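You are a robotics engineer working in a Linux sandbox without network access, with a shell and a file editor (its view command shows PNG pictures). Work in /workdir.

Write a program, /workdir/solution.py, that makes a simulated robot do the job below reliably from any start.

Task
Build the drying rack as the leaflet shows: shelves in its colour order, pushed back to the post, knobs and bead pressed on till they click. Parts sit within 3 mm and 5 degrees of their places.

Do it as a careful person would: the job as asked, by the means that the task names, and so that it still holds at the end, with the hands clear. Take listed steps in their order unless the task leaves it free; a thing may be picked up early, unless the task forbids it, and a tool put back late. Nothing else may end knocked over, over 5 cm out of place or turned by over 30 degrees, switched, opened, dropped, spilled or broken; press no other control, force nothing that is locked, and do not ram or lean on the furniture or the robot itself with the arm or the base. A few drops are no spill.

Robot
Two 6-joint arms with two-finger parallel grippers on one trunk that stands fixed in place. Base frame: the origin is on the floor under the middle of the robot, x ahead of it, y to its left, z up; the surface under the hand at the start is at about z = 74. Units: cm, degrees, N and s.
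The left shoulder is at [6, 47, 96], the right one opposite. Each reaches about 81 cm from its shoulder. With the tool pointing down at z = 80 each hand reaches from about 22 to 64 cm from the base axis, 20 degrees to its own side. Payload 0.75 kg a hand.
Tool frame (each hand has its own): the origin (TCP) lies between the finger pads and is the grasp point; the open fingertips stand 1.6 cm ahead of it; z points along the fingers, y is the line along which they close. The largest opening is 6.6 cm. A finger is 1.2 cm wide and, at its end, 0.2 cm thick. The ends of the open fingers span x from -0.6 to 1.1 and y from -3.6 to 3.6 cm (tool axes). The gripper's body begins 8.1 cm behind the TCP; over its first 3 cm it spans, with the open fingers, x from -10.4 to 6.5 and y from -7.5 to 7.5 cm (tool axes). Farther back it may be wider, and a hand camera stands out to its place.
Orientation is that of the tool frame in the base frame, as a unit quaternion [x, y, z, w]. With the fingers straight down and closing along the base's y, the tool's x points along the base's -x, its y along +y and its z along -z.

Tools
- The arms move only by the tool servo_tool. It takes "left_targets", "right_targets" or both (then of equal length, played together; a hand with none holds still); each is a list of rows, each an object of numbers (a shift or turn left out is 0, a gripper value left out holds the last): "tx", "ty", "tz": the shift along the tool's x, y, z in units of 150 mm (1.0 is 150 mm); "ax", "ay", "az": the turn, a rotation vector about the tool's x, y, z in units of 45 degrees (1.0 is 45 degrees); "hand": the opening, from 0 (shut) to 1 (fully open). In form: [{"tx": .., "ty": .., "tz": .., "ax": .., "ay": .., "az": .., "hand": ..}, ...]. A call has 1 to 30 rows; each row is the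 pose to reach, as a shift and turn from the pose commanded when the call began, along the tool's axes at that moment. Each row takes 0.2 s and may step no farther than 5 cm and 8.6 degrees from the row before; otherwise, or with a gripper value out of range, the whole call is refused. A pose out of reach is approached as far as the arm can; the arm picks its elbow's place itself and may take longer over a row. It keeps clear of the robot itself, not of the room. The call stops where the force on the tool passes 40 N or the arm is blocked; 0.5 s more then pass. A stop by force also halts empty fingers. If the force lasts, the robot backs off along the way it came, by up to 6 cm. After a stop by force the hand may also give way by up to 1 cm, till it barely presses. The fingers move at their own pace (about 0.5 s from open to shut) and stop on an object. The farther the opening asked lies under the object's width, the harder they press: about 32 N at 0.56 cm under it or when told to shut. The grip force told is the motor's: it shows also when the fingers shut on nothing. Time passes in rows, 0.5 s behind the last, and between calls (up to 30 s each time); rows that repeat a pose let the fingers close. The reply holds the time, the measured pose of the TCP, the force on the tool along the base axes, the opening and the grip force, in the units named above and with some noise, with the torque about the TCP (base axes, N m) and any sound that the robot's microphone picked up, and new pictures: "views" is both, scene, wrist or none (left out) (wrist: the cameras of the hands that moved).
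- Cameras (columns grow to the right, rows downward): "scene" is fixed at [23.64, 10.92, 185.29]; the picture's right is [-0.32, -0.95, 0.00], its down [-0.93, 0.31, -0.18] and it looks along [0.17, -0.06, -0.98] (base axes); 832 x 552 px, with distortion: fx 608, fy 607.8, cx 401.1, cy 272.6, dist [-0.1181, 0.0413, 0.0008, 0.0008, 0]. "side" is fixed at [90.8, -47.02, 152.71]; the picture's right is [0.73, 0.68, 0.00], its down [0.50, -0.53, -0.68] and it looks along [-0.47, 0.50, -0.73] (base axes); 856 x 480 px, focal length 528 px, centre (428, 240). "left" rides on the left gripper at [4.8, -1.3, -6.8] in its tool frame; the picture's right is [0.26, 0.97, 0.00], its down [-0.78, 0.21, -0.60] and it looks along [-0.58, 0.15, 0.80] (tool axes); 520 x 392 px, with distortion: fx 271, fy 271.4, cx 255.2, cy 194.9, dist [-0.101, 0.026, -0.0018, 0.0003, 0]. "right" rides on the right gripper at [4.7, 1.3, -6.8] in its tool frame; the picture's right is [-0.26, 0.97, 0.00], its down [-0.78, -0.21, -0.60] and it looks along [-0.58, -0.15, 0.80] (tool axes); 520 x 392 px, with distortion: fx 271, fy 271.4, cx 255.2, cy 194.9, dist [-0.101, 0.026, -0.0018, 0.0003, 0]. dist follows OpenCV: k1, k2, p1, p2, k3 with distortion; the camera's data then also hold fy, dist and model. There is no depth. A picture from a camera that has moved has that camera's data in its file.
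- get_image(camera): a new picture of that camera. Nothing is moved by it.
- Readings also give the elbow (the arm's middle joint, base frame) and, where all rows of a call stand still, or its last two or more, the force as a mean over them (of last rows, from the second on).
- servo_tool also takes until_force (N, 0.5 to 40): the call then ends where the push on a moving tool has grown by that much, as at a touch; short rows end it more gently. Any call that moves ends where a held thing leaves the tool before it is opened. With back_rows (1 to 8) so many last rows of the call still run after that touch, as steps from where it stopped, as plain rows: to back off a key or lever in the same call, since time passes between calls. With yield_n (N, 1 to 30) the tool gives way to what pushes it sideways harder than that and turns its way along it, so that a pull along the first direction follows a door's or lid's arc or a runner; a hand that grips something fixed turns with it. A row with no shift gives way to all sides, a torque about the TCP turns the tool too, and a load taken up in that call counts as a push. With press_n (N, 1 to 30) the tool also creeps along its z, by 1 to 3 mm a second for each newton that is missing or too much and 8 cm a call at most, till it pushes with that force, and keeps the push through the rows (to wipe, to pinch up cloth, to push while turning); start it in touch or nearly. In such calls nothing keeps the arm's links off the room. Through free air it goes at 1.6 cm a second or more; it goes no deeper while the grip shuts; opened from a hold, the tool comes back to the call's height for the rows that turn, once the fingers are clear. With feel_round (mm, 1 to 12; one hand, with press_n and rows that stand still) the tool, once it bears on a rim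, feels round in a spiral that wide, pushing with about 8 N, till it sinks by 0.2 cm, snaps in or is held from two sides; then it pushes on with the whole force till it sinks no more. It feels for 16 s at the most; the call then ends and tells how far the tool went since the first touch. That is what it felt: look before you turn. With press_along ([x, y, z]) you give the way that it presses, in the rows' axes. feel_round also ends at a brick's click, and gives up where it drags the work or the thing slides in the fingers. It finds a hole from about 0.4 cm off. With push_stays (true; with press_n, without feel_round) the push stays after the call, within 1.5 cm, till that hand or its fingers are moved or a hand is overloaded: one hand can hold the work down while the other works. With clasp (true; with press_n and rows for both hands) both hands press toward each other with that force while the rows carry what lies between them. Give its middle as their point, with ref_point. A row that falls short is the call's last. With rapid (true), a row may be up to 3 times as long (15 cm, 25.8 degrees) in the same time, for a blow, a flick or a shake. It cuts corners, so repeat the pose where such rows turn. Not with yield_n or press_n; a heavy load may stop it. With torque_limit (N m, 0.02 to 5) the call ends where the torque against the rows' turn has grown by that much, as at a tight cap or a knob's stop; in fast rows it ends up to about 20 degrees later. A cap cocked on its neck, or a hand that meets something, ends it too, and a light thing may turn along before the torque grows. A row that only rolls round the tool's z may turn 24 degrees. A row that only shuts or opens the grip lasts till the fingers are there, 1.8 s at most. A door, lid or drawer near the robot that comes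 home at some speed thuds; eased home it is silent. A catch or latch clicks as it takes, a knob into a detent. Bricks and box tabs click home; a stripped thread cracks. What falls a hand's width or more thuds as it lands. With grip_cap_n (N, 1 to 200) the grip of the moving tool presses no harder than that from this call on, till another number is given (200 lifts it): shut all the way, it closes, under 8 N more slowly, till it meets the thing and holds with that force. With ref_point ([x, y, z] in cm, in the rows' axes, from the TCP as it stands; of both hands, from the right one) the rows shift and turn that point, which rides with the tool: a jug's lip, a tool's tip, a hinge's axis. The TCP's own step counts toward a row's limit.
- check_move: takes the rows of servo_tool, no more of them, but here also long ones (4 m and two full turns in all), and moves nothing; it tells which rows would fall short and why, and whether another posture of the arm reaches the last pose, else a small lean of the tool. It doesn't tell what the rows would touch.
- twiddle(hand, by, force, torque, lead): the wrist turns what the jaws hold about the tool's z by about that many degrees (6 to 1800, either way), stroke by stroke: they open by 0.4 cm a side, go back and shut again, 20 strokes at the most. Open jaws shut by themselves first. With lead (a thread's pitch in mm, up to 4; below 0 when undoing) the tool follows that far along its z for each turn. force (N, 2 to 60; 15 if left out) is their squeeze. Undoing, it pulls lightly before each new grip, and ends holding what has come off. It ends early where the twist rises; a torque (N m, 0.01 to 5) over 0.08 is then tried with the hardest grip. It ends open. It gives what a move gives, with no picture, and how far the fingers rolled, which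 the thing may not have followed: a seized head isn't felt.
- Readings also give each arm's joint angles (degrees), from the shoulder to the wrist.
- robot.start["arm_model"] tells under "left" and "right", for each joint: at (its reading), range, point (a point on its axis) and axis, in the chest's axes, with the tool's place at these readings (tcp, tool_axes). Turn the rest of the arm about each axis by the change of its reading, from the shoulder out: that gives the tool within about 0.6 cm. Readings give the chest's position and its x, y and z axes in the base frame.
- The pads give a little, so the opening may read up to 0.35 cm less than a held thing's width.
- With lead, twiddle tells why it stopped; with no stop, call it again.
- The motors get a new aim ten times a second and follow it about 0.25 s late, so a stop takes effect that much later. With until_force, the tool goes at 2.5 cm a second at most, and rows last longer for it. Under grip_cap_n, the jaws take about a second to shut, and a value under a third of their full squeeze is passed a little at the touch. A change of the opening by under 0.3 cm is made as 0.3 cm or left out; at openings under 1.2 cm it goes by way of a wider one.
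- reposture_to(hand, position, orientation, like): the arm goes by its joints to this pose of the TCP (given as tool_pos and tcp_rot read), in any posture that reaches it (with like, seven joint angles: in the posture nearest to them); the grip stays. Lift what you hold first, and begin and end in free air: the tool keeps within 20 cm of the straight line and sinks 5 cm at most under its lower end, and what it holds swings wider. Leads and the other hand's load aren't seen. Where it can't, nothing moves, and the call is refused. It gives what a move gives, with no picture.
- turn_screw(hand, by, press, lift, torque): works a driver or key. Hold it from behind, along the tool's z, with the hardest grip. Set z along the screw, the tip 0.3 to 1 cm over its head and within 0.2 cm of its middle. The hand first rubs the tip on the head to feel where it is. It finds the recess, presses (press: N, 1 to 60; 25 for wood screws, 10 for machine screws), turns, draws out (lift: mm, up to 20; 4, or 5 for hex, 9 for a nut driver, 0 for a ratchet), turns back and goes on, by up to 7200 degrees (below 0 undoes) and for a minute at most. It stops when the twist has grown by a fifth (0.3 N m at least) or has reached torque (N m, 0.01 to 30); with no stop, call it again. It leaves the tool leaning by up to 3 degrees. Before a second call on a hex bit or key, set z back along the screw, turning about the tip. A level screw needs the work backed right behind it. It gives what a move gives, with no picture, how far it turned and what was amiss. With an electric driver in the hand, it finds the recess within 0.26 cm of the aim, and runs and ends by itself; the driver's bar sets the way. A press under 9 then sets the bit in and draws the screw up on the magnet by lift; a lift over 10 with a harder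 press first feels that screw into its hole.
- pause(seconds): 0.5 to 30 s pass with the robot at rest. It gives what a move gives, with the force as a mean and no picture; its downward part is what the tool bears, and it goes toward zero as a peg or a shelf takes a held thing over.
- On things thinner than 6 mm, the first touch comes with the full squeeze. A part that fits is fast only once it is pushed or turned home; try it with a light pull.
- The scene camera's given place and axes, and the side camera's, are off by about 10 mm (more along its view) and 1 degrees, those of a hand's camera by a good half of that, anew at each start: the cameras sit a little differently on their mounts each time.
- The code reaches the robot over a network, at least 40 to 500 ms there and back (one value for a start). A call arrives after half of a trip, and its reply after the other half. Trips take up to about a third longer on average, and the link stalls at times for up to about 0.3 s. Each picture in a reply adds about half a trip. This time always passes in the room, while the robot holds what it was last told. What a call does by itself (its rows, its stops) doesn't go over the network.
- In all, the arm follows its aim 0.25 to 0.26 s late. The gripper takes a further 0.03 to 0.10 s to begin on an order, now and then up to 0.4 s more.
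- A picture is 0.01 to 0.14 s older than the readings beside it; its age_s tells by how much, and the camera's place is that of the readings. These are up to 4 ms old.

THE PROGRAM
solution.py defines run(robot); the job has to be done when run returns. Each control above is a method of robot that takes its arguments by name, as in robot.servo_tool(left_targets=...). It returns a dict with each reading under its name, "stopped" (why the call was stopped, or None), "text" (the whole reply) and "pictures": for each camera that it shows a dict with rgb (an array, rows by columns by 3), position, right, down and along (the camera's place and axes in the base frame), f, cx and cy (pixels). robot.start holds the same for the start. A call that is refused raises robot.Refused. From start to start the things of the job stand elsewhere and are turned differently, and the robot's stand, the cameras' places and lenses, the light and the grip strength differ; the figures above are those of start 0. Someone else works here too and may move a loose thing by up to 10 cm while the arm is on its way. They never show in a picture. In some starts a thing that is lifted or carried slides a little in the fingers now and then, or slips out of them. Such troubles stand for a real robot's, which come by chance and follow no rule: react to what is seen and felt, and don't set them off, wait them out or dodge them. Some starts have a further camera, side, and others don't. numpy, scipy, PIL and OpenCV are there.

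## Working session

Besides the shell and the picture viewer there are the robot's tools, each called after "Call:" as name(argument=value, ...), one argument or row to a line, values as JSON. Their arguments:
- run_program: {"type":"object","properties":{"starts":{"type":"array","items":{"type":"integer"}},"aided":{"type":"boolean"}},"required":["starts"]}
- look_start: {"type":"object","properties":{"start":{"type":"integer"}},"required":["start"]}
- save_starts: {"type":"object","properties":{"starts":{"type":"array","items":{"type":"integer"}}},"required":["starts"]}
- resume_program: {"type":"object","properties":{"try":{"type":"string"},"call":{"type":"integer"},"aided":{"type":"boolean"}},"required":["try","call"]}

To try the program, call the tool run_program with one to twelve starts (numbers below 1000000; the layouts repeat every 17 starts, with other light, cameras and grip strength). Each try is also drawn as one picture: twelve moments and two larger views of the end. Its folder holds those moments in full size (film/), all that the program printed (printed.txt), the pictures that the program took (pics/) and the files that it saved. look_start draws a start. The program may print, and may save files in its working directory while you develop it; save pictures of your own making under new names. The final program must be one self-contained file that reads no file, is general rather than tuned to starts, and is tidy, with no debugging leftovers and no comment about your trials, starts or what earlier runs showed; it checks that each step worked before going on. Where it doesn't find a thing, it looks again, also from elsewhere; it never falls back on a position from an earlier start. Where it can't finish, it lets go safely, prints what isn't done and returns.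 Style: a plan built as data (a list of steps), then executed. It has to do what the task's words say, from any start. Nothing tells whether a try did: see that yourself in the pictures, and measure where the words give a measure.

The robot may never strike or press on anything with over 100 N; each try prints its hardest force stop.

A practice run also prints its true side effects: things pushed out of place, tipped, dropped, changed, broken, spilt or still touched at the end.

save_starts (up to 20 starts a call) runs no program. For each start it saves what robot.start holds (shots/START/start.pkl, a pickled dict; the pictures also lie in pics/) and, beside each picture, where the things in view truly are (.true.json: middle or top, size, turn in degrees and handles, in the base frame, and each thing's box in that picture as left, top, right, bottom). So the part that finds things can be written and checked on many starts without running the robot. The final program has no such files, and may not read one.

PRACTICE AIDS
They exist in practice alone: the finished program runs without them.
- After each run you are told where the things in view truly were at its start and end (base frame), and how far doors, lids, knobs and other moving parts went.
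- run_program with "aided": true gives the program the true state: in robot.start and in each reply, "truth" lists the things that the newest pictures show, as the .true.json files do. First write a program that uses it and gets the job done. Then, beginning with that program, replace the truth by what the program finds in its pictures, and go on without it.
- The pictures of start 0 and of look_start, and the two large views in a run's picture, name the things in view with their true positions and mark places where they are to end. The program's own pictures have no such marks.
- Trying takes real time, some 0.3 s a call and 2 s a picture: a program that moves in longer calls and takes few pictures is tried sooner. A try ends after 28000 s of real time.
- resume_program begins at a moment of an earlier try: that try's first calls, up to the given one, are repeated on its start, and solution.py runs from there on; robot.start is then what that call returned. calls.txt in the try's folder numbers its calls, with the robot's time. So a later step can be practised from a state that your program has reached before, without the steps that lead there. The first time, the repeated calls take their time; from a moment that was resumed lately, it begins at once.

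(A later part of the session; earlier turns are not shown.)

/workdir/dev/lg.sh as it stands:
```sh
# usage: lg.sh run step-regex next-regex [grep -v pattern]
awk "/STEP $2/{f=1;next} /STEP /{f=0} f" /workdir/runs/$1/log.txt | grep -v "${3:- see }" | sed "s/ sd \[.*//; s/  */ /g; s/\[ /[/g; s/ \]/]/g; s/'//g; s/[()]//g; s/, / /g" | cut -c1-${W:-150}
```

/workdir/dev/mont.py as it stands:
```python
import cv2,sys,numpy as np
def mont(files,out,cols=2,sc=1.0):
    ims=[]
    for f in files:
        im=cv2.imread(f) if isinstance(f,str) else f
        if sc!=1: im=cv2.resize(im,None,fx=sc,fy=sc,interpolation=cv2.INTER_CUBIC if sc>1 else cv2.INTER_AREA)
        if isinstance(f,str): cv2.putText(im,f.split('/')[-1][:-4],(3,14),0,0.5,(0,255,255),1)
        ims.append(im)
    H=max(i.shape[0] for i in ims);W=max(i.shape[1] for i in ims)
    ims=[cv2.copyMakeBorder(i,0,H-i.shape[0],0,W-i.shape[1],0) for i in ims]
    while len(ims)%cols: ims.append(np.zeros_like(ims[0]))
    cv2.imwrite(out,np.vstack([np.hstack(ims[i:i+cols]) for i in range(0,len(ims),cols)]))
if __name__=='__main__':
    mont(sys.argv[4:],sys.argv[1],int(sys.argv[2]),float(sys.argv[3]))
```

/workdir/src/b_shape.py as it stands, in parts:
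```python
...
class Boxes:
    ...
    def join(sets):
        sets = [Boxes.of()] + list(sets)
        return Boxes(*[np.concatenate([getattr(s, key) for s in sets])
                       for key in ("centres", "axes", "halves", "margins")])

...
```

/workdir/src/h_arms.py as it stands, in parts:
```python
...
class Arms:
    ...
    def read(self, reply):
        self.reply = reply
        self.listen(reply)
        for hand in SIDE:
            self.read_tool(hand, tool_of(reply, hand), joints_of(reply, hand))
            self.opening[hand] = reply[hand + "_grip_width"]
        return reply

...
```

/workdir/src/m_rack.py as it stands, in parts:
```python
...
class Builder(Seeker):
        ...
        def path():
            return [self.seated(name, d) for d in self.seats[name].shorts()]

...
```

```bash
cd /workdir && W=170 bash dev/lg.sh 039_start64 "post" XXX | awk '$1>=219 && $1<=243'; cat src/g_space.py; sed -n 95,180p src/a_geom.py
```

```text
 219 338.4 see left base sup 0.61 n 282 far 9 sur 1 [-0.01 -0. -0.01 0.15 0.03 0.03]
 219 338.4 see left post sup 0.71 n 47 far 11 sur 7 [0.3 -0.05 -0.27 0.8 0.41 1.44]
 220 338.4 see right base sup 0.55 n 711 far 20 sur 0 [-0.01 0.03 -0.01 -0.14 -0.14 0.06]
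 220 338.4 see right post sup 0.18 n 69 far 28 sur 25 [0.73 0.47 -0.08 -0.05 0.94 2.63]
 220 338.4 see right nose sup 0.38 n 27 far 31 sur 35 [0.88 0.48 -0.07 -0.48 1.51 4.56]
 220 338.4 nose 1.67 [-0.13 -0.12 0.] [0.06 0.7 -0.09] [-7.8 6.3 -1.2] lean 0.00
 220 338.4 note rim -0.13 -> -0.02
 220 338.4 TROUBLE the post does not go in
 224 342.5 see left post sup 0.82 n 121 far 12 sur 1 [0.23 -0.45 -1.63 6.47 0.91 1.01]
 226 346.2 see left post sup 0.67 n 113 far 12 sur 2 [0.09 -0.04 -0.17 0.97 0.52 0.21]
 233 355.2 see left post sup 0.39 n 137 far 16 sur 5 [-0.1 0.28 0.36 -0. -0.12 -0.41]
 233 355.2 note choice post left cost 5.2 grip 7 stops 2
 235 359.0 see left post sup 0.17 n 139 far 17 sur 11 [0.34 0.09 -0.41 1.7 -0.67 -0.01]
 235 359.0 TROUBLE the post is not where it was
 240 367.3 see scene base sup 0.62 n 626 far 110 sur 4 [0.12 0.08 0.04 -0.05 0.46 -0.02]
 240 367.3 see scene post sup 0.12 n 33 far 116 sur 3 [0.34 0.21 -0.03 0.36 -0.7 -1.03]
 240 367.3 see scene yoke sup 0.72 n 144 far 117 sur 1 [0.01 -0.02 0.03 0.19 0.09 -0.05]
 240 367.3 see scene rod sup 0.65 n 61 far 129 sur 10 [0.07 -0.01 0.06 -0.08 0.13 -0.01]
 240 367.3 see scene left board sup 0.76 n 243 far 125 sur 2 [-0.09 0.01 0.04 -0.25 0.29 -0.18]
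 240 367.3 see scene right board sup 0.77 n 264 far 113 sur 2 [-0.06 0. -0.03 -0.26 0.04 0.02]
 240 367.3 see scene blue shelf sup 0.74 n 461 far 122 sur 1 [-0.02 -0.01 0.06 -0.05 0.05 -0.17]
 240 367.3 see scene green shelf sup 0.81 n 543 far 114 sur 1 [0.01 0.01 0.05 0.24 -0.29 0.08]
 240 367.3 see scene yellow shelf sup 0.83 n 412 far 131 sur 0 [-0.01 0. 0.03 0.03 -0.09 0.06]
 240 367.3 see scene red shelf sup 0.90 n 609 far 112 sur 0 [0. 0. 0.03 0.03 0.01 -0.02]
 243 370.9 spot scene post [0.42] [50.93 16.54 74.95] 
 243 370.9 see scene post sup 0.66 n 49 far 122 sur 15 [-0.1 -0.11 0.51 1.24 -0.05 -0.03]
 243 370.9 TROUBLE the post cannot be taken to its place as it lies
# ------------------------------------------------------- room for the arms

PLATFORM = 83.6
FURNITURE = Boxes.join([Boxes.of((18, 110, -90, 90, 60, TABLE)),
                        Boxes.of((-40, 18, -75, 75, 60, PLATFORM), margin=1.3),
                        Boxes.of((-22, -8, -6, 6, 83, 190), margin=1.0)])
POSTURE_LOW = np.array([-120, -70, 22, -168, 10, -171]) * DEG
POSTURE_HIGH = np.array([120, 67, 168, 168, 120, 171]) * DEG
SAFE_GAP = 2.0


def postures_for(hand, poses):
    """Joint angles for tool poses, and whether they keep well within the joints' ranges."""
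    q, reached = solve(hand, np.asarray(poses))
    return q, reached & ((q > POSTURE_LOW) & (q < POSTURE_HIGH)).all(-1)


def posture(hand, T):
    q, good = postures_for(hand, T)
    return q if good else None


def line_postures(hand, poses):
    """The postures for lines of tool poses, and whether each can be had, following on those before it."""
    q, good = postures_for(hand, poses)
    good[..., 1:] &= np.abs(np.diff(q, axis=-2)).max(-1) < 2.0
    return q, np.logical_and.accumulate(good, -1)


def strain(q):
    """How awkward postures are: nearly stretched, near a limit or with the wrist nearly straight."""
    slack = np.minimum(q - POSTURE_LOW, POSTURE_HIGH - q) / (np.array([20, 12, 34, 60, 25, 15]) * DEG)
    return np.maximum(1 - slack, 0) ** 2 @ [1, 1, 7, 1, 2, 1.5] + 0.15 * q[..., 3] ** 2


def arm_boxes(hand, q, opening):
    T = forward(hand, q)
    return Boxes.join([finger_boxes(opening).at(T), HAND_BODY.at(T), link_boxes(hand, [q])])


class Space:
    """What one arm has to keep clear of.

    The fingers may touch the things in touch; load is what rides with the tool, as boxes in its frame.
    """

    def __init__(self, hand, opening, obstacles, touch=(), load=None):
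        self.hand, self.fingers, self.load = hand, finger_boxes(opening), load
        self.obstacles = Boxes.join(obstacles)
        self.all = Boxes.join([self.obstacles, *touch])

    def rooms(self, postures):
        """For each posture, how much room is left to the fingers, the hand's body, the links and the load."""
        poses = forward(self.hand, np.array(postures))
        sets = [(self.fingers.at(poses), self.obstacles), (HAND_BODY.at(poses), self.all),
                (link_boxes(self.hand, postures), self.all)]
        if self.load is not None:
            sets.append((self.load.at(poses), self.all))
        return np.array([boxes.room(others).reshape(len(poses), -1).min(1) for boxes, others in sets])

    def room(self, postures):
        return self.rooms(postures).min(0)

    def route(self, start, goal):
        """Postures from start to goal, such that the straight joint moves between them are clear."""
        rng = np.random.default_rng(0)
        nodes = [start, goal] + [q for end in (start, goal) for q in self.ways_out(end)]
        ends = self.room([start, goal]) - 0.15
        if ends[1] < -0.6:
            return None
        for least, gain, more in ((SAFE_GAP, 0.12, 0), (SAFE_GAP, 0.12, 25), (1.4, 0.05, 25), (0.8, 0, 40)):
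            for _ in range(more):
                q = start + (goal - start) * rng.uniform() + rng.normal(size=6) * [0.4, 0.3, 0.3, 0.3, 0.3, 0.5]
                nodes.append(np.clip(q - [0, 0.3, 0, 0, 0, 0], POSTURE_LOW, POSTURE_HIGH))
            free = nodes[:2] + [q for q, room in zip(nodes[2:], self.room(nodes[2:])) if room >= least]

            def clear(i, j):
                size = joint_way(free[i], free[j])
                t = np.linspace(0, 1, int(size / 2.0) + 3)
                need = np.full(len(t), least)
                for node, way in ((i, t), (j, 1 - t)):
                    if node < 2:
                        need = np.minimum(need, ends[node] + gain * size * way)
                return (self.room(free[i] + t[:, None] * (free[j] - free[i])) >= need).all()

            path = shortest_path(joint_way(np.array(free)[:, None], np.array(free)) + 8, clear)
            if path:
                return [free[i] for i in path]
        return None

    def ways_out(self, q):
        """Postures above, behind and nearer to the shoulder than the given one."""
        T = forward(self.hand, q)
        inward, back = unit((shoulder(self.hand) - T[:3, 3]) * [1, 1, 0]), -T[:3, 2]
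        steps = [EZ * 4, EZ * 10, EZ * 18 + inward * 5, back * 3, back * 7, back * 4 + EZ * 3, inward * 8 + EZ * 3,
                 inward * 3 + EZ * 4, inward * 16 + EZ * 12]
        found, good = postures_for(self.hand, moved(T, steps))
        raised = [np.clip(q + np.array([0, -a, a * b, 0, a * (1 - b), 0]) * DEG, POSTURE_LOW, POSTURE_HIGH)
                  for a, b in ((6, 0), (18, 0), (40, 0.4))]
        return list(found[good]) + raised


def joint_way(a, b):
    """About how far the hand goes between two postures."""
    return np.linalg.norm((a - b) * [50, 50, 42, 22, 24, 15], axis=-1)


def shortest_path(lengths, clear=lambda i, j: True):
    """The shortest chain of nodes from the first to the second whose links are clear, tested as needed."""
    lengths, tested = np.array(lengths, float), set()
    while True:
        far, before = dijkstra(lengths, indices=0, return_predecessors=True)
        if not np.isfinite(far[1]):
            return None
        path = [1]
        while path[0]:
            path.insert(0, before[path[0]])
        for i, j in zip(path, path[1:]):
            if (i, j) not in tested:
                tested.add((i, j))
                if not clear(i, j):
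                    lengths[i, j] = lengths[j, i] = np.inf
                    break
        else:
            return path
    R = A[:3, :3] @ rot(rotvec(A[:3, :3].T @ B[:3, :3]) * t)
    return pose(A[:3, 3] + (B[:3, 3] - A[:3, 3]) * t, R)


def nudge(T, d):
    """The pose shifted by d[:3] and turned about its own origin by d[3:]."""
    return pose(T[:3, 3] + d[:3], rot(d[3:]) @ T[:3, :3])


def offset(A, B):
    """The six numbers that nudge A to B."""
    return np.r_[B[:3, 3] - A[:3, 3], rotvec(B[:3, :3] @ A[:3, :3].T)]


# -------------------------------------------------------------- kinematics

SIDE = {"left": 1, "right": -1}
OTHER = {"left": "right", "right": "left"}
UPPER_ARM = np.array([6.0, 0.0, 30.0])
FOREARM = 30.0
HAND_LENGTH = 19.97
JOINT_LOW = np.array([-175, -104, 2, -175, -105, -175]) * DEG
JOINT_HIGH = np.array([175, 70, 178, 175, 126, 175]) * DEG


def shoulder(hand):
    return np.array([6.0, 47.0 * SIDE[hand], 96.0])


def chain(hand, q):
    """For postures: the tool's pose, and a point on and the direction of each joint's axis."""
    q = np.moveaxis(q, -1, 0)
    R0 = about(2, q[0])
    R1 = R0 @ about(1, q[1])
    elbow = shoulder(hand) + R1 @ UPPER_ARM
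    R2 = R1 @ about(1, q[2])
    wrist = elbow + R2[..., 2] * FOREARM
    R3 = R2 @ about(2, q[3])
    R5 = R3 @ about(1, q[4]) @ about(2, q[5])
    points = np.stack([shoulder(hand) + 0 * elbow] * 2 + [elbow] + [wrist] * 3, -2)
    axes = np.stack([R0[..., 2], R0[..., 1], R0[..., 1], R2[..., 2], R3[..., 1], R5[..., 2]], -2)
    return pose(wrist + R5[..., 2] * HAND_LENGTH, R5), points, axes


def forward(hand, q):
    return chain(hand, q)[0]


def jacobian(hand, q):
    """Shift and turn of the tool for each joint's turn."""
    T, points, axes = chain(hand, q)
    return np.r_[np.cross(axes, T[:3, 3] - points).T, axes.T]


def solve(hand, T):
    """Joint angles with the elbow up for tool poses, and whether each is within reach."""
    x, y, z = np.moveaxis(T[..., :3, 3] - T[..., :3, 2] * HAND_LENGTH - shoulder(hand), -1, 0)
    upper, bend = norm(UPPER_ARM), math.atan2(UPPER_ARM[0], UPPER_ARM[2])
    c = (x * x + y * y + z * z - upper * upper - FOREARM ** 2) / (2 * upper * FOREARM)
    knee = np.arccos(np.clip(c, -1, 1))
    waist = np.arctan2(y, x)
    lift = np.arctan2(np.hypot(x, y), z) - np.arctan2(FOREARM * np.sin(knee), upper + FOREARM * c)
    W = about(1, -lift - knee) @ about(2, -waist) @ T[..., :3, :3]
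    q = [waist, lift - bend, knee + bend, np.arctan2(W[..., 1, 2], W[..., 0, 2]),
         np.arccos(np.clip(W[..., 2, 2], -1, 1)), np.arctan2(W[..., 2, 1], -W[..., 2, 0])]
    return np.stack(q, -1), np.abs(c) <= 1


def inverse(hand, T, near):
    """Joint angles for a tool pose, with the wrist as near as may be to a posture; None if out of reach."""
    q, reached = solve(hand, T)
    if abs(wrap(q[3] - near[3])) > np.pi / 2 and near[4] < 0.5:
        q[3:] = q[3] + np.pi, -q[4], q[5] + np.pi
    q[[3, 5]] = near[[3, 5]] + wrap(q[[3, 5]] - near[[3, 5]])
    return q if reached else None


def joints_of(reply, hand):
    """The joint readings, with the same sense of turning for both arms."""
    a = np.array(reply[hand + "_joint angles"]) * DEG
    s = -SIDE[hand]
    return np.array([s * a[0], a[1], a[3], s * a[4], a[5], s * a[6]])


def tool_of(reply, hand):
    return pose(reply[hand + "_tool_pos"], Rotation.from_quat(reply[hand + "_tcp_rot"]).as_matrix())
```

```bash
cd /workdir && W=150 bash dev/lg.sh 039_start63 "left panel" | head -80; W=150 bash dev/lg.sh 039_start64 "right panel" | head -50
```

```text
 44 106.9 note site [45. 0. -1.57]
 44 106.9 note choice left panel left cost 0.8 grip 14 stops 2
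 52 120.1 miss take [0. 0.04 -0.01]
 53 121.3 note grip left panel 0.86 for 0.86 force 33.5
 59 134.9 nose 3.91 [-0.01 -0.08 0.] [-0.12 0.86 -0.34] [-8.0 10.7 -3.6] lean 0.00
 59 134.9 note peck left panel 1.6 [0. 0.] mouth [-0.03 -0.03 0.]
 62 139.0 nose 1.75 [-0.54 -0.02 0.] [-0.4 1.01 -0.04] [2.8 -5.2 1.2] lean 0.00
 65 143.6 nose 2.70 [0.08 0.06 -0.] [0.13 -0.31 0.09] [2.7 -3.6 1.3] lean 0.00
 66 147.5 nose 1.51 [0.15 0.14 -0.] [0.32 -0.54 0.13] [2.8 -2.7 3.1] lean 0.00
 67 151.8 note wiggled
 69 151.8 nose 1.49 [0. -0.1 0.] [-0.1 -0.17 -0.91] [-3.3 4.2 -1.6] lean 0.00
 70 155.0 nose 1.48 [-0.11 0.26 -0.] [0.54 -0.16 0.12] [-2.2 2.1 0.9] lean 0.00
 71 159.3 note wiggled
 73 159.3 nose 1.60 [-0.09 0.1 -0.] [0.27 -0.16 -0.87] [-5.6 8.1 -3.1] lean 0.00
 73 159.3 note peck left panel 1.6 [0. 0.] mouth [-0.03 -0.03 0.]
 76 164.1 nose 2.82 [-0.01 0.07 -0.] [0.3 -0.33 0.15] [2.6 -4.3 2.2] lean 0.00
 77 168.0 nose 1.66 [0.18 0.2 -0.] [0.45 -0.36 0.09] [0.9 -1.3 2.3] lean 0.00
 78 172.2 note wiggled
 80 172.2 nose 1.38 [-0.05 -0.04 0.] [0.02 -0.1 -0.42] [2.2 -2.6 1.5] lean 0.00
 81 175.5 nose 1.37 [0.05 0.08 -0.] [0.24 -0.3 0.01] [-2.2 3.3 -0.3] lean 0.00
 82 179.8 note wiggled
 84 179.8 nose 1.39 [-0. 0.01 -0.] [-0.29 -0.24 -0.8] [-8.2 9.8 -4.0] lean 0.00
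 84 179.8 note rim -0.21 -> -0.02
 84 179.8 note peck left panel 1.6 [0.06 0.08] mouth [-0.15 0.06 -0.18]
 87 184.5 nose 2.59 [0.01 0.06 -0.] [-0.03 -0.18 0.24] [2.0 -4.6 1.2] lean 0.00
 88 188.3 nose 1.72 [0.14 0.3 -0.] [0.75 -0.2 -0.27] [3.4 -7.7 10.6] lean 0.00
 89 192.5 note wiggled
 91 192.5 nose 1.80 [-0.35 -0.35 0.] [-0.89 0.5 -0.34] [1.0 -2.9 4.8] lean 0.00
 91 192.5 note rim 0.20 -> 0.02
 91 192.5 note peck left panel 1.6 [-0.1 -0.03] mouth [-0.04 -0.02 -0.]
 94 197.0 nose 2.74 [0. 0.04 -0.] [-0.16 0.05 0.07] [3.4 -3.2 1.7] lean 0.00
 95 201.4 nose 1.55 [0.13 0.18 -0.] [0.28 -0.23 0.02] [0.3 -0.3 3.7] lean 0.00
 96 205.7 note wiggled
 98 205.7 nose 1.53 [0.08 0.22 -0.] [0.53 0.07 -0.96] [0.4 -3.1 8.2] lean 0.00
 98 205.7 note peck left panel 1.6 [0.09 -0.03] mouth [-0.04 -0.02 -0.]
 101 210.4 nose 2.67 [0.01 0.03 -0.] [0.24 -0.24 -0.15] [3.2 -3.5 2.3] lean 0.00
 102 214.4 nose 1.60 [0.09 0.15 -0.] [0.48 -0.44 -0.07] [1.5 -1.0 1.4] lean 0.00
 103 218.6 note wiggled
 105 218.6 nose 1.49 [0.06 -0.06 -0.] [0.36 -0.27 -1.03] [1.9 -2.8 2.9] lean 0.00
 106 222.0 nose 1.51 [-0.08 0.11 0.] [0.42 -0.24 0.] [-0.1 1.0 1.0] lean 0.00
 107 226.3 note wiggled
 109 226.3 nose 1.59 [0.02 0.08 -0.] [0.44 -0.35 -1.09] [-3.1 2.2 -1.3] lean 0.00
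 109 226.3 note peck left panel 1.6 [-0.06 0.08] mouth [-0.04 -0.02 0.01]
 112 230.9 nose 3.14 [0.14 0.36 -0.] [0.51 -0.57 0.26] [2.1 -2.1 2.8] lean 0.00
 115 234.6 nose 2.85 [0.05 0.29 -0.] [0.51 -0.39 0.1] [0.8 -2.0 2.6] lean 0.00
 116 238.4 nose 1.49 [0.06 0.38 -0.] [0.56 -0.2 -0.13] [0.5 -1.5 1.6] lean 0.00
 117 242.7 note wiggled
 119 242.7 nose 1.52 [0.03 0.22 -0.] [0.77 -0.02 -0.66] [0.4 -0.7 2.7] lean 0.00
 119 242.7 note rim -0.08 -> -0.03
 119 242.7 note peck left panel 1.6 [-0. -0.1] mouth [-0.08 0. -0.05]
 122 247.5 nose 2.74 [0.03 0.07 -0.] [0.41 -0.24 0.15] [1.3 -2.5 2.5] lean 0.00
 123 251.4 nose 1.51 [0.24 0.12 -0.] [0.37 -0.38 -0.2] [3.0 -5.0 5.3] lean 0.00
 124 255.7 note wiggled
 126 255.7 nose 1.42 [0.05 -0.09 -0.] [0.37 0.07 -0.75] [-3.5 5.8 0.4] lean 0.00
 127 259.1 nose 1.29 [0.01 -0.08 -0.] [0.11 -0.07 -0.17] [-2.9 2.3 -0.3] lean 0.00
 129 259.1 nose 1.31 [0.01 -0.03 -0.] [0.27 -0.04 -0.25] [-2.9 2.3 -0.3] lean 0.00
 130 262.2 nose 0.33 [0.16 0.08 -0.] [0.31 -0.37 -0.28] [1.1 -2.5 1.8] lean 0.00
 131 264.3 nose -0.01 [0.17 0.28 -0.] [0.64 -0.02 -0.22] [5.0 -8.1 10.8] lean 0.00
 133 264.3 nose 0.05 [0.09 -0.06 -0.] [-0.32 0.17 -0.21] [5.0 -8.1 10.8] lean 0.00
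 137 269.6 seat left panel [0.01 -0.03 -0. -0.35 -0.15 -0.16]
 61 111.5 note choice right panel right cost 1.0 grip 15 stops 2
 66 120.3 miss take [-0. -0.08 -0.03]
 67 121.2 note grip right panel 0.86 for 0.86 force 32.8
 75 132.7 nose 3.89 [0.58 0.11 0.] [0.38 -1.5 -0.25] [-8.4 -10.8 -4.0] lean 0.00
 75 132.7 note peck right panel 1.6 [0. 0.] mouth [-0.02 0. -0.]
 78 136.0 nose 1.85 [0.28 -0.06 0.] [-0.03 -0.64 -0.06] [2.8 5.0 1.1] lean 0.00
 81 139.6 nose 2.48 [0.31 0.04 0.] [-0.17 -0.57 -0.26] [3.6 3.6 3.3] lean 0.00
 84 142.9 nose 2.38 [-0.12 -0.25 -0.] [-0.35 0. 0.16] [1.4 0.5 0.0] lean 0.00
 85 145.6 nose 1.45 [-0.2 0.11 -0.] [0.09 0.35 0.03] [3.0 4.9 5.0] lean 0.00
 86 149.5 note wiggled
 88 149.5 nose 1.58 [0.01 0.05 0.] [0.36 0.17 0.26] [-8.1 -8.5 -3.0] lean 0.00
 88 149.5 note peck right panel 1.6 [0. 0.] mouth [-0.01 0.01 -0.]
 91 153.2 nose 2.93 [-0.04 0.07 -0.] [0.18 0.09 0.12] [3.6 3.4 1.4] lean 0.00
 92 156.3 nose 1.56 [-0.19 0.24 -0.] [0.38 0.25 0.23] [3.7 4.5 8.6] lean 0.00
 93 160.2 note wiggled
 95 160.2 nose 1.61 [-0. 0.04 -0.] [0.59 0.03 0.33] [-8.7 -10.3 -4.1] lean 0.00
 95 160.2 note peck right panel 1.6 [0.06 0.08] mouth [-0.01 0.01 -0.]
 98 163.8 nose 3.04 [-0.2 0.08 -0.] [0.23 0.2 -0.05] [1.7 2.6 1.8] lean 0.00
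 99 166.8 nose 1.58 [-0.28 0.09 -0.] [0.25 0.38 0.2] [1.3 1.6 4.3] lean 0.00
 100 170.8 note wiggled
 102 170.8 nose 1.52 [-0.13 -0.01 -0.] [-0.06 0.14 0.76] [2.0 1.7 1.4] lean 0.00
 102 170.8 note peck right panel 1.6 [-0.1 -0.03] mouth [-0.02 0.01 -0.]
 105 174.6 nose 2.36 [0.29 0.11 0.] [-0. -0.1 -0.17] [3.5 4.5 2.2] lean 0.00
 106 176.9 nose 1.60 [-0.1 0.14 -0.] [0.19 0.31 -0.06] [2.3 2.1 2.6] lean 0.00
 107 180.9 note wiggled
 109 180.9 nose 1.66 [-0.08 0.05 -0.] [0.07 0.33 0.59] [0.7 1.6 1.4] lean 0.00
 109 180.9 note peck right panel 1.6 [0.09 -0.03] mouth [-0.02 0.01 -0.]
 112 184.4 nose 2.46 [-0.22 -0.23 -0.] [-0.16 0.17 0.34] [4.2 5.9 1.6] lean 0.00
 113 186.8 nose 1.13 [-0.07 -0.02 -0.] [0.23 0.06 -0.02] [4.0 4.3 1.6] lean 0.00
 115 186.8 nose 1.19 [-0.04 -0.06 -0.] [0.22 0.07 0.12] [4.0 4.3 1.6] lean 0.00
 116 189.3 nose 0.30 [-0.18 -0. -0.] [0.33 0.41 0.31] [2.6 3.4 3.2] lean 0.00
 117 191.0 nose 0.21 [-0.17 -0.04 -0.] [0.19 0.23 0.04] [1.7 2.7 1.2] lean 0.00
 118 195.0 note wiggled
 120 195.0 nose 0.18 [0. -0.11 0.] [0.35 0.1 0.45] [2.8 3.5 1.9] lean 0.00
 121 197.3 nose 0.09 [-0.21 0.17 -0.] [0.51 0.49 0.2] [3.5 2.7 5.8] lean 0.00
 123 197.3 nose 0.13 [-0.05 -0.1 -0.] [-0.14 -0.14 0.11] [3.5 2.7 5.8] lean 0.00
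 127 200.8 seat right panel [0. -0.01 0. -0.3 0.01 0.01]
```

```bash
cd /workdir && W=170 bash dev/lg.sh 039_start64 "post" XXX | grep " see " | grep -v " base \| mouth " | awk '$1<=226'
```

```text
 129 207.6 see left post sup 0.85 n 125 far 18 sur 3 [-0.19 0.13 0.2 -1.57 -0.22 -0.06]
 136 215.3 see left post sup 0.90 n 118 far 15 sur 0 [-0.07 0.04 -0.03 -0.24 -0.32 -0.5]
 138 216.6 see left post sup 0.90 n 118 far 15 sur 0 [-0.07 0.05 0. -0.32 -0.28 -0.44]
 140 217.6 see left post sup 0.90 n 118 far 15 sur 0 [-0.07 0.05 0. -0.37 -0.29 -0.45]
 143 224.5 see left post sup 0.74 n 114 far 15 sur 21 [-0.07 -0.06 0.17 0.96 -0.35 -0.85]
 143 224.5 see left nose sup 0.59 n 41 far 20 sur 3 [-0.07 -0.01 0.05 -0.06 0.01 -0.02]
 144 224.5 see right post sup 0.87 n 85 far 27 sur 6 [-0.03 0.11 0.04 0.14 -0.14 -0.57]
 144 224.5 see right nose sup 0.91 n 41 far 29 sur 3 [-0.05 0.05 0.06 -0.02 -0.07 -0.1]
 146 227.7 see left post sup 0.69 n 116 far 15 sur 3 [0. 0. 0.01 -0.04 -0.02 -0.03]
 146 227.7 see left nose sup 0.44 n 41 far 20 sur 2 [0.01 -0.02 0.04 0.08 0.22 0.33]
 147 227.7 see right post sup 0.81 n 81 far 28 sur 4 [-0.04 -0. 0.05 0.15 -0.01 -0.23]
 147 227.7 see right nose sup 0.79 n 41 far 30 sur 2 [-0.04 0.02 0.06 -0.02 -0.05 -0.11]
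 150 234.9 see left post sup 0.80 n 104 far 14 sur 3 [0.02 0.06 -0.03 0.11 -0. -0.]
 150 234.9 see left nose sup 0.31 n 28 far 19 sur 4 [0.02 0.01 0.03 -0.02 0.03 0.05]
 151 234.9 see right post sup 0.84 n 77 far 28 sur 8 [0.13 0.06 0.04 0.15 0.16 0.38]
 151 234.9 see right nose sup 0.80 n 37 far 31 sur 13 [0.07 -0. 0.03 -0.04 0.04 0.41]
 154 241.6 see left post sup 0.83 n 106 far 14 sur 6 [0.05 0.06 -0.12 0.27 0.06 0.14]
 154 241.6 see left nose sup 0.49 n 27 far 19 sur 4 [0.02 -0.01 -0.06 0.08 -0.01 0.02]
 155 241.6 see right post sup 0.84 n 75 far 28 sur 15 [0.2 0.11 0.05 0.18 0.15 0.67]
 155 241.6 see right nose sup 0.77 n 37 far 31 sur 8 [0.06 0.04 0.05 -0.03 -0.04 0.4]
 157 245.3 see left post sup 0.83 n 82 far 13 sur 6 [0.05 0.09 -0.11 0.37 0.07 0.14]
 158 245.3 see right post sup 0.81 n 71 far 28 sur 4 [0.09 0.06 0.06 0.16 0.11 0.28]
 158 245.3 see right nose sup 0.78 n 29 far 31 sur 4 [0.01 0.01 0.06 0.01 -0.06 -0.14]
 160 249.2 see left post sup 0.87 n 74 far 13 sur 1 [0.01 0.04 -0.04 0.25 0. -0.03]
 161 249.2 see right post sup 0.78 n 74 far 28 sur 1 [-0.05 -0. 0.07 0.21 -0.02 -0.42]
 161 249.2 see right nose sup 0.68 n 37 far 31 sur 10 [-0.02 -0.04 0.03 0.06 -0.01 -0.49]
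 163 253.1 see left post sup 0.82 n 75 far 12 sur 3 [0.05 0.07 -0.12 0.36 0.07 0.22]
 164 253.1 see right post sup 0.78 n 74 far 28 sur 14 [0.16 0.16 0.08 0.09 0.06 0.67]
 164 253.1 see right nose sup 0.65 n 37 far 31 sur 6 [0.01 0.05 0.07 0.01 -0.13 -0.12]
 167 259.8 see left post sup 0.79 n 68 far 12 sur 17 [0.18 0.06 -0.18 0.25 0.21 0.78]
 168 259.8 see right post sup 0.77 n 73 far 28 sur 80 [0.55 0.39 0.08 -0.14 0.23 2.73]
 168 259.8 see right nose sup 0.73 n 37 far 31 sur 98 [0.53 0.42 0.09 -0.03 -0.11 1.8]
 170 263.7 see left post sup 0.81 n 70 far 12 sur 4 [0.13 0.08 -0.2 0.29 0.16 0.7]
 171 263.7 see right post sup 0.84 n 78 far 28 sur 50 [0.54 0.4 0.06 -0.14 0.42 2.65]
 171 263.7 see right nose sup 0.73 n 41 far 31 sur 59 [0.51 0.44 0.07 -0.14 0.12 2.04]
 173 267.2 see left post sup 0.81 n 80 far 12 sur 2 [0.1 0.06 -0.21 0.22 0.11 0.59]
 174 267.2 see right post sup 0.84 n 78 far 28 sur 33 [0.48 0.4 0.07 -0.15 0.52 2.48]
 174 267.2 see right nose sup 0.73 n 41 far 31 sur 40 [0.46 0.42 0.07 -0.18 0.22 1.91]
 177 273.8 see left post sup 0.78 n 67 far 11 sur 8 [0.17 0.06 -0.32 0.51 0.21 0.97]
 178 273.8 see right post sup 0.19 n 70 far 28 sur 11 [-0.01 0.01 0.01 0.37 -0.24 -1.07]
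 178 273.8 see right nose sup 0.35 n 28 far 31 sur 25 [0.04 0. -0.01 -0.15 0.22 0.74]
 181 280.6 see left post sup 0.76 n 63 far 11 sur 22 [0.23 -0.09 -0.24 0.49 0.3 1.09]
 182 280.6 see right post sup 0.21 n 69 far 28 sur 13 [0.18 0.13 -0. 0.24 0.01 -0.06]
 182 280.6 see right nose sup 0.35 n 28 far 31 sur 20 [0.24 0.12 -0.01 -0.23 0.45 1.64]
 184 284.5 see left post sup 0.77 n 113 far 12 sur 21 [0.19 -0.1 -0.43 0.72 0.23 1.06]
 185 284.5 see right post sup 0.19 n 81 far 28 sur 4 [0.16 -0.02 -0.06 0.17 0.14 0.02]
 185 284.5 see right nose sup 0.32 n 41 far 30 sur 21 [0.19 -0.04 -0.05 -0.12 0.49 1.23]
 188 292.1 see left post sup 0.73 n 59 far 11 sur 11 [0.27 -0.06 -0.27 0.62 0.28 1.36]
 189 292.1 see right post sup 0.20 n 70 far 28 sur 20 [0.36 0.24 -0.02 0.13 0.24 0.81]
 189 292.1 see right nose sup 0.36 n 27 far 31 sur 23 [0.43 0.23 -0.03 -0.27 0.68 2.4]
 191 296.0 see left post sup 0.76 n 75 far 11 sur 14 [0.23 -0.07 -0.29 0.54 0.24 1.21]
 192 296.0 see right post sup 0.25 n 78 far 28 sur 11 [0.13 0.36 0.1 -0.15 -0.15 0.58]
 192 296.0 see right nose sup 0.36 n 41 far 31 sur 33 [0.11 0.38 0.12 -0.53 0.07 1.57]
 194 299.6 see left post sup 0.80 n 80 far 11 sur 3 [0.19 -0.06 -0.28 0.45 0.19 1.01]
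 195 299.6 see right post sup 0.24 n 79 far 28 sur 10 [0.14 0.29 0.06 -0.02 -0.12 0.32]
 195 299.6 see right nose sup 0.38 n 41 far 31 sur 23 [0.11 0.31 0.09 -0.5 0.16 1.52]
 197 303.1 see left post sup 0.76 n 68 far 11 sur 6 [0.15 -0.06 -0.2 0.38 0.17 0.8]
 198 303.1 see right post sup 0.21 n 79 far 28 sur 9 [0.2 0.13 -0.01 0.14 0.16 0.36]
 198 303.1 see right nose sup 0.28 n 41 far 31 sur 15 [0.22 0.08 -0.02 -0.21 0.53 1.56]
 201 309.7 see left post sup 0.74 n 54 far 11 sur 0 [0.14 -0.03 -0.15 0.4 0.19 0.72]
 202 309.7 see right post sup 0.21 n 70 far 28 sur 6 [0.11 0.08 0. 0.19 0. -0.14]
 202 309.7 see right nose sup 0.36 n 27 far 31 sur 15 [0.18 0.06 -0.01 -0.25 0.52 1.54]
 204 313.7 see left post sup 0.78 n 105 far 12 sur 3 [0.14 -0.08 -0.35 0.63 0.16 0.81]
 205 313.7 see right post sup 0.18 n 84 far 28 sur 14 [0.22 0.01 -0.06 0.46 0.12 -0.43]
 205 313.7 see right nose sup 0.29 n 41 far 30 sur 22 [0.2 -0.05 -0.06 -0.03 0.57 1.18]
 208 321.2 see left post sup 0.77 n 49 far 11 sur 7 [0.09 0.19 -0.3 0.92 0.13 0.65]
 209 321.2 see right post sup 0.42 n 83 far 28 sur 123 [0.32 0.02 -0.03 -1.4 1.51 5.57]
 209 321.2 see right nose sup 0.35 n 27 far 31 sur 16 [0.21 0.07 -0.02 -0.26 0.59 1.73]
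 211 325.2 see left post sup 0.82 n 86 far 11 sur 7 [0.13 -0.06 -0.29 0.4 0.11 0.75]
 212 325.2 see right post sup 0.18 n 79 far 28 sur 10 [0.18 0.13 -0.01 0.28 0.02 -0.22]
 212 325.2 see right nose sup 0.36 n 41 far 31 sur 26 [0.33 -0.11 -0.14 0.11 0.91 1.67]
 215 331.9 see left post sup 0.72 n 52 far 11 sur 6 [0.23 -0.05 -0.26 0.88 0.37 1.09]
 216 331.9 see right post sup 0.44 n 84 far 27 sur 117 [0.64 0.19 -0.03 -1.6 1.91 7.22]
 216 331.9 see right nose sup 0.34 n 27 far 31 sur 22 [0.48 0.23 -0.04 -0.32 0.94 2.8]
 219 338.4 see left post sup 0.71 n 47 far 11 sur 7 [0.3 -0.05 -0.27 0.8 0.41 1.44]
 220 338.4 see right post sup 0.18 n 69 far 28 sur 25 [0.73 0.47 -0.08 -0.05 0.94 2.63]
 220 338.4 see right nose sup 0.38 n 27 far 31 sur 35 [0.88 0.48 -0.07 -0.48 1.51 4.56]
 224 342.5 see left post sup 0.82 n 121 far 12 sur 1 [0.23 -0.45 -1.63 6.47 0.91 1.01]
 226 346.2 see left post sup 0.67 n 113 far 12 sur 2 [0.09 -0.04 -0.17 0.97 0.52 0.21]
```

```bash
cd /workdir && mkdir -p v && python dev/mont.py v/m.jpg 2 0.75 runs/039_start64/ov/146_left.jpg runs/039_start64/ov/147_right.jpg runs/039_start64/ov/219_left.jpg runs/039_start64/ov/220_right.jpg
```

```text
(no output)
```

View /workdir/v/m.jpg

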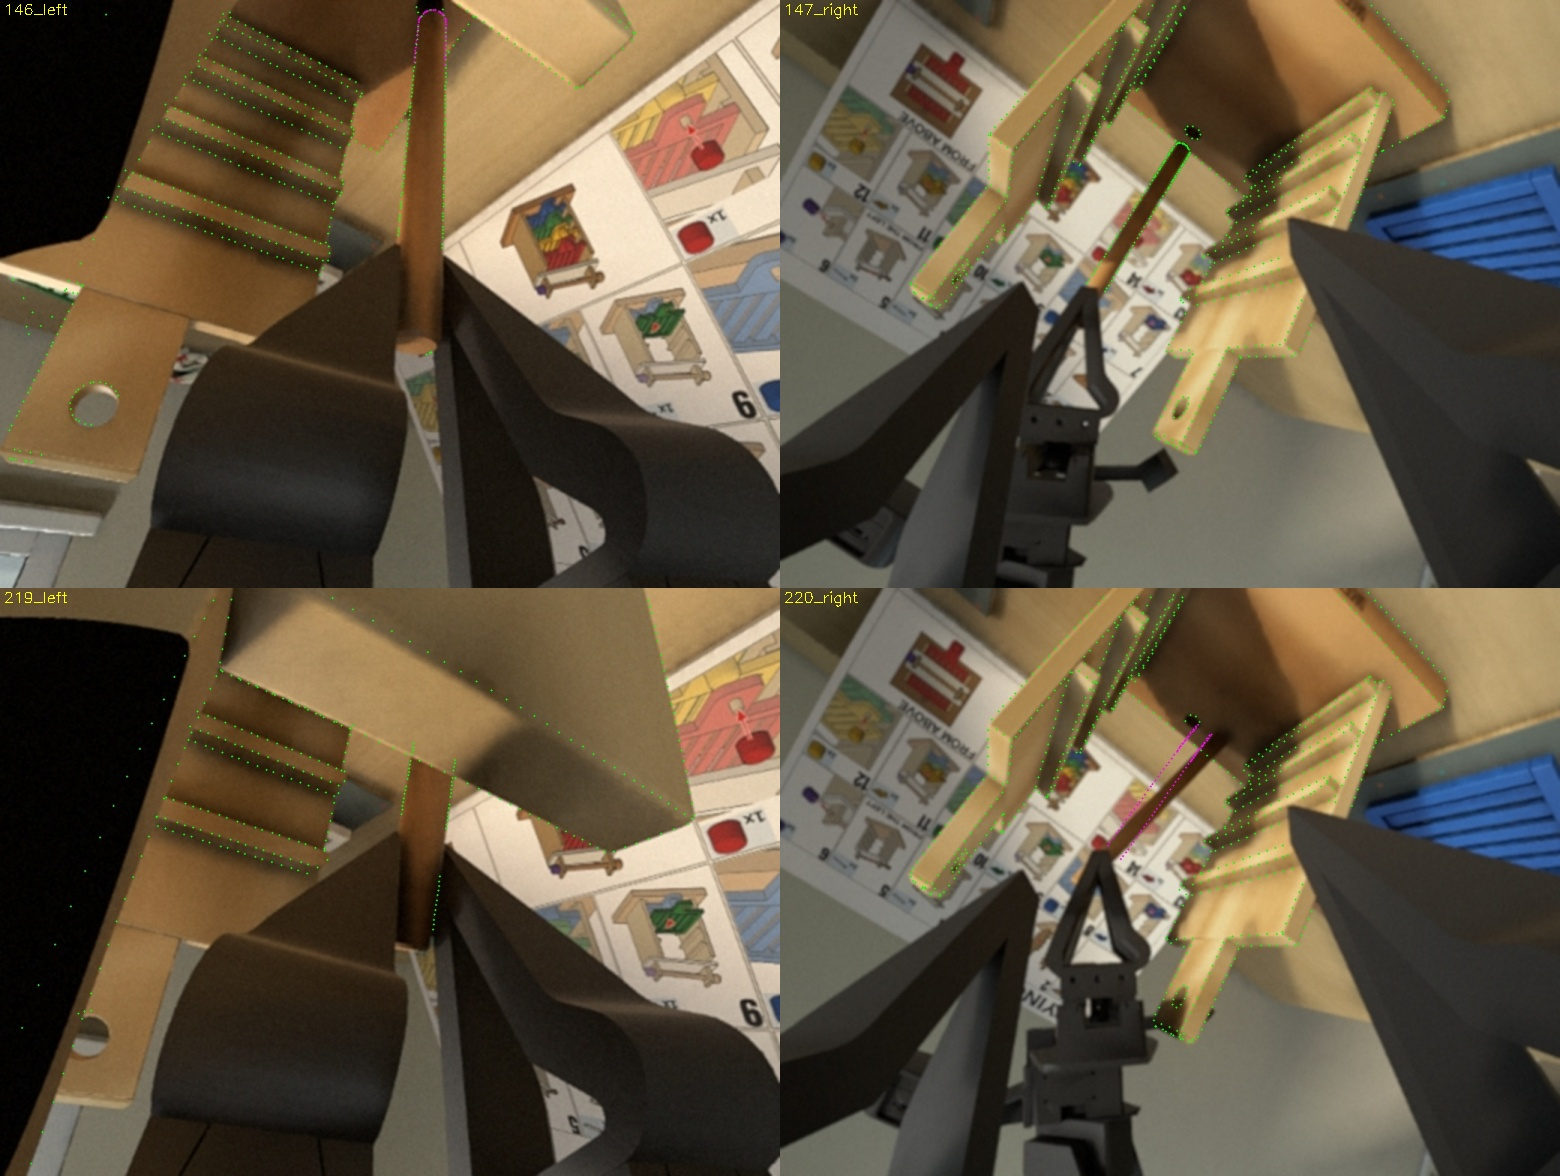

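```bash
cd /workdir && cat > dev/t60.py <<'EOF'
import glob,re,sys,os
rows=[]
for d in sorted(glob.glob('/workdir/runs/03[3469]_*')+glob.glob('/workdir/runs/04*')):
    if not os.path.exists(d+'/log.txt'): continue
    L=open(d+'/log.txt').read().split('\n'); step=None; out={}
    for i,l in enumerate(L):
        if ' STEP ' in l: step=l.split('STEP ')[1]; out[step]=dict(cost='',s='')
        if step is None: continue
        o=out[step]
        if 'note choice' in l: o['cost']=l.split('cost ')[1].split()[0]
        if 'note peck' in l: o['s']+='p'; gate=float(re.search(r' (\d+\.\d) \[',l).group(1))
        if ' nose ' in l and ' see ' not in l: last=float(l.split('nose')[1].split()[0])
        if 'wiggled' in l:
            nxt=next((float(m.split('nose')[1].split()[0]) for m in L[i:] if ' nose ' in m and ' see ' not in m),last)
            o['s']+=('W' if nxt<gate-0.28 else 'w') if last>gate-0.3 else ('D' if nxt<last-0.2 else 'd')
    print(d[-11:],' | '.join('%s %s %s'%(k[:1]+k.split()[-1][:2],out[k]['cost'],out[k]['s']) for k in ('left panel','right panel','post','yoke','rod','bead') if k in out)[:230])
EOF
python dev/t60.py
```

```text
033_start51 lpa 0.0 p | rpa 0.1 pwp | ppo 0.3 pwpwp | yyo 1.1 p | rro 0.0 pDpwpwpWdd | bbe 0.4 p
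033_start53 lpa 0.0 pwpW | rpa 0.2 pwpW | ppo 0.5 pwpwp | yyo 1.1 p | rro 0.0 pp | bbe 0.8 p
033_start60 lpa 0.1 pW | rpa 0.1 pd | ppo 1.1 p | yyo 0.4 p | rro 0.1 pWp | bbe 0.7 pW
033_start66 lpa 0.1 pW | rpa 0.1 pWd | ppo 1.1 p
034_start69 lpa 0.1 pwp | rpa 0.5 pW | ppo 1.5 pwp | yyo 2.2 p | rro 0.2 pDp | bbe 0.9 p
034_start71 lpa 0.0 pwp | rpa 2.4 pW | ppo 0.0 pW | yyo 0.8 p | rro 0.0 pp | bbe 3.6 p
034_start73 lpa 0.9 p | rpa 0.0 p | ppo 4.9 pww | yyo 0.1 p | rro 3.2 ppWD | bbe 0.7 p
034_start78 lpa 0.2 p | rpa 0.2 pwpwpwwpwpwwpwwpwWd | ppo 4.2 pwp | yyo 1.4 pDd | rro 0.1 pWp | bbe 0.6 pw
036_start55 lpa 0.0 pwwpwwpw | rpa 0.5 pwpW | ppo 0.6 p | yyo 1.0 p | rro 0.1 ppd | bbe 2.0 pwp
036_start57 lpa 1.3 pwpwpwpwpwpwpwpwpwpwpwpwpwpwpwpwpwpwpwpwpwpwpwpwpwpwpwpwpwpWddd | rpa 0.1 pwpwpwpwpwpwpwpwpwpwpwpwpwpwpwpwpwpwpwpwpwpwpwpwpwpwpwpwpwwpw
036_start58 lpa 0.2 pWd | rpa 0.4 pwp | ppo 6.7 pwpwpwpwpwpwpwpwpwpwpwpwpwpwpw
036_start59 lpa 0.0 pwp | rpa 0.6 p | ppo 0.8 p | yyo 2.2 pdd | rro 0.0 pwppd | bbe 0.7 p
039_start62 lpa 0.1 pwp | rpa 0.7 p | ppo 2.1 pwwp | yyo 2.0 p | rro 0.1 pwpWdddpwpdddpwpwWdpWdddpddpDdpWdDD | bbe 0.7 pwpW
039_start63 lpa 0.8 pwwpwwpwpwpwwpwpw | rpa 1.0 pw | ppo  
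039_start64 lpa 1.1 p | rpa 1.0 pwpwpwpwpd | ppo 5.2 pwwpwpwwpwpwpwpww
039_start65 lpa 1.1 p | rpa 0.0 pW | ppo 2.4 pW | yyo 0.2 p | rro 1.8 pDpD | bbe 0.6 p
```

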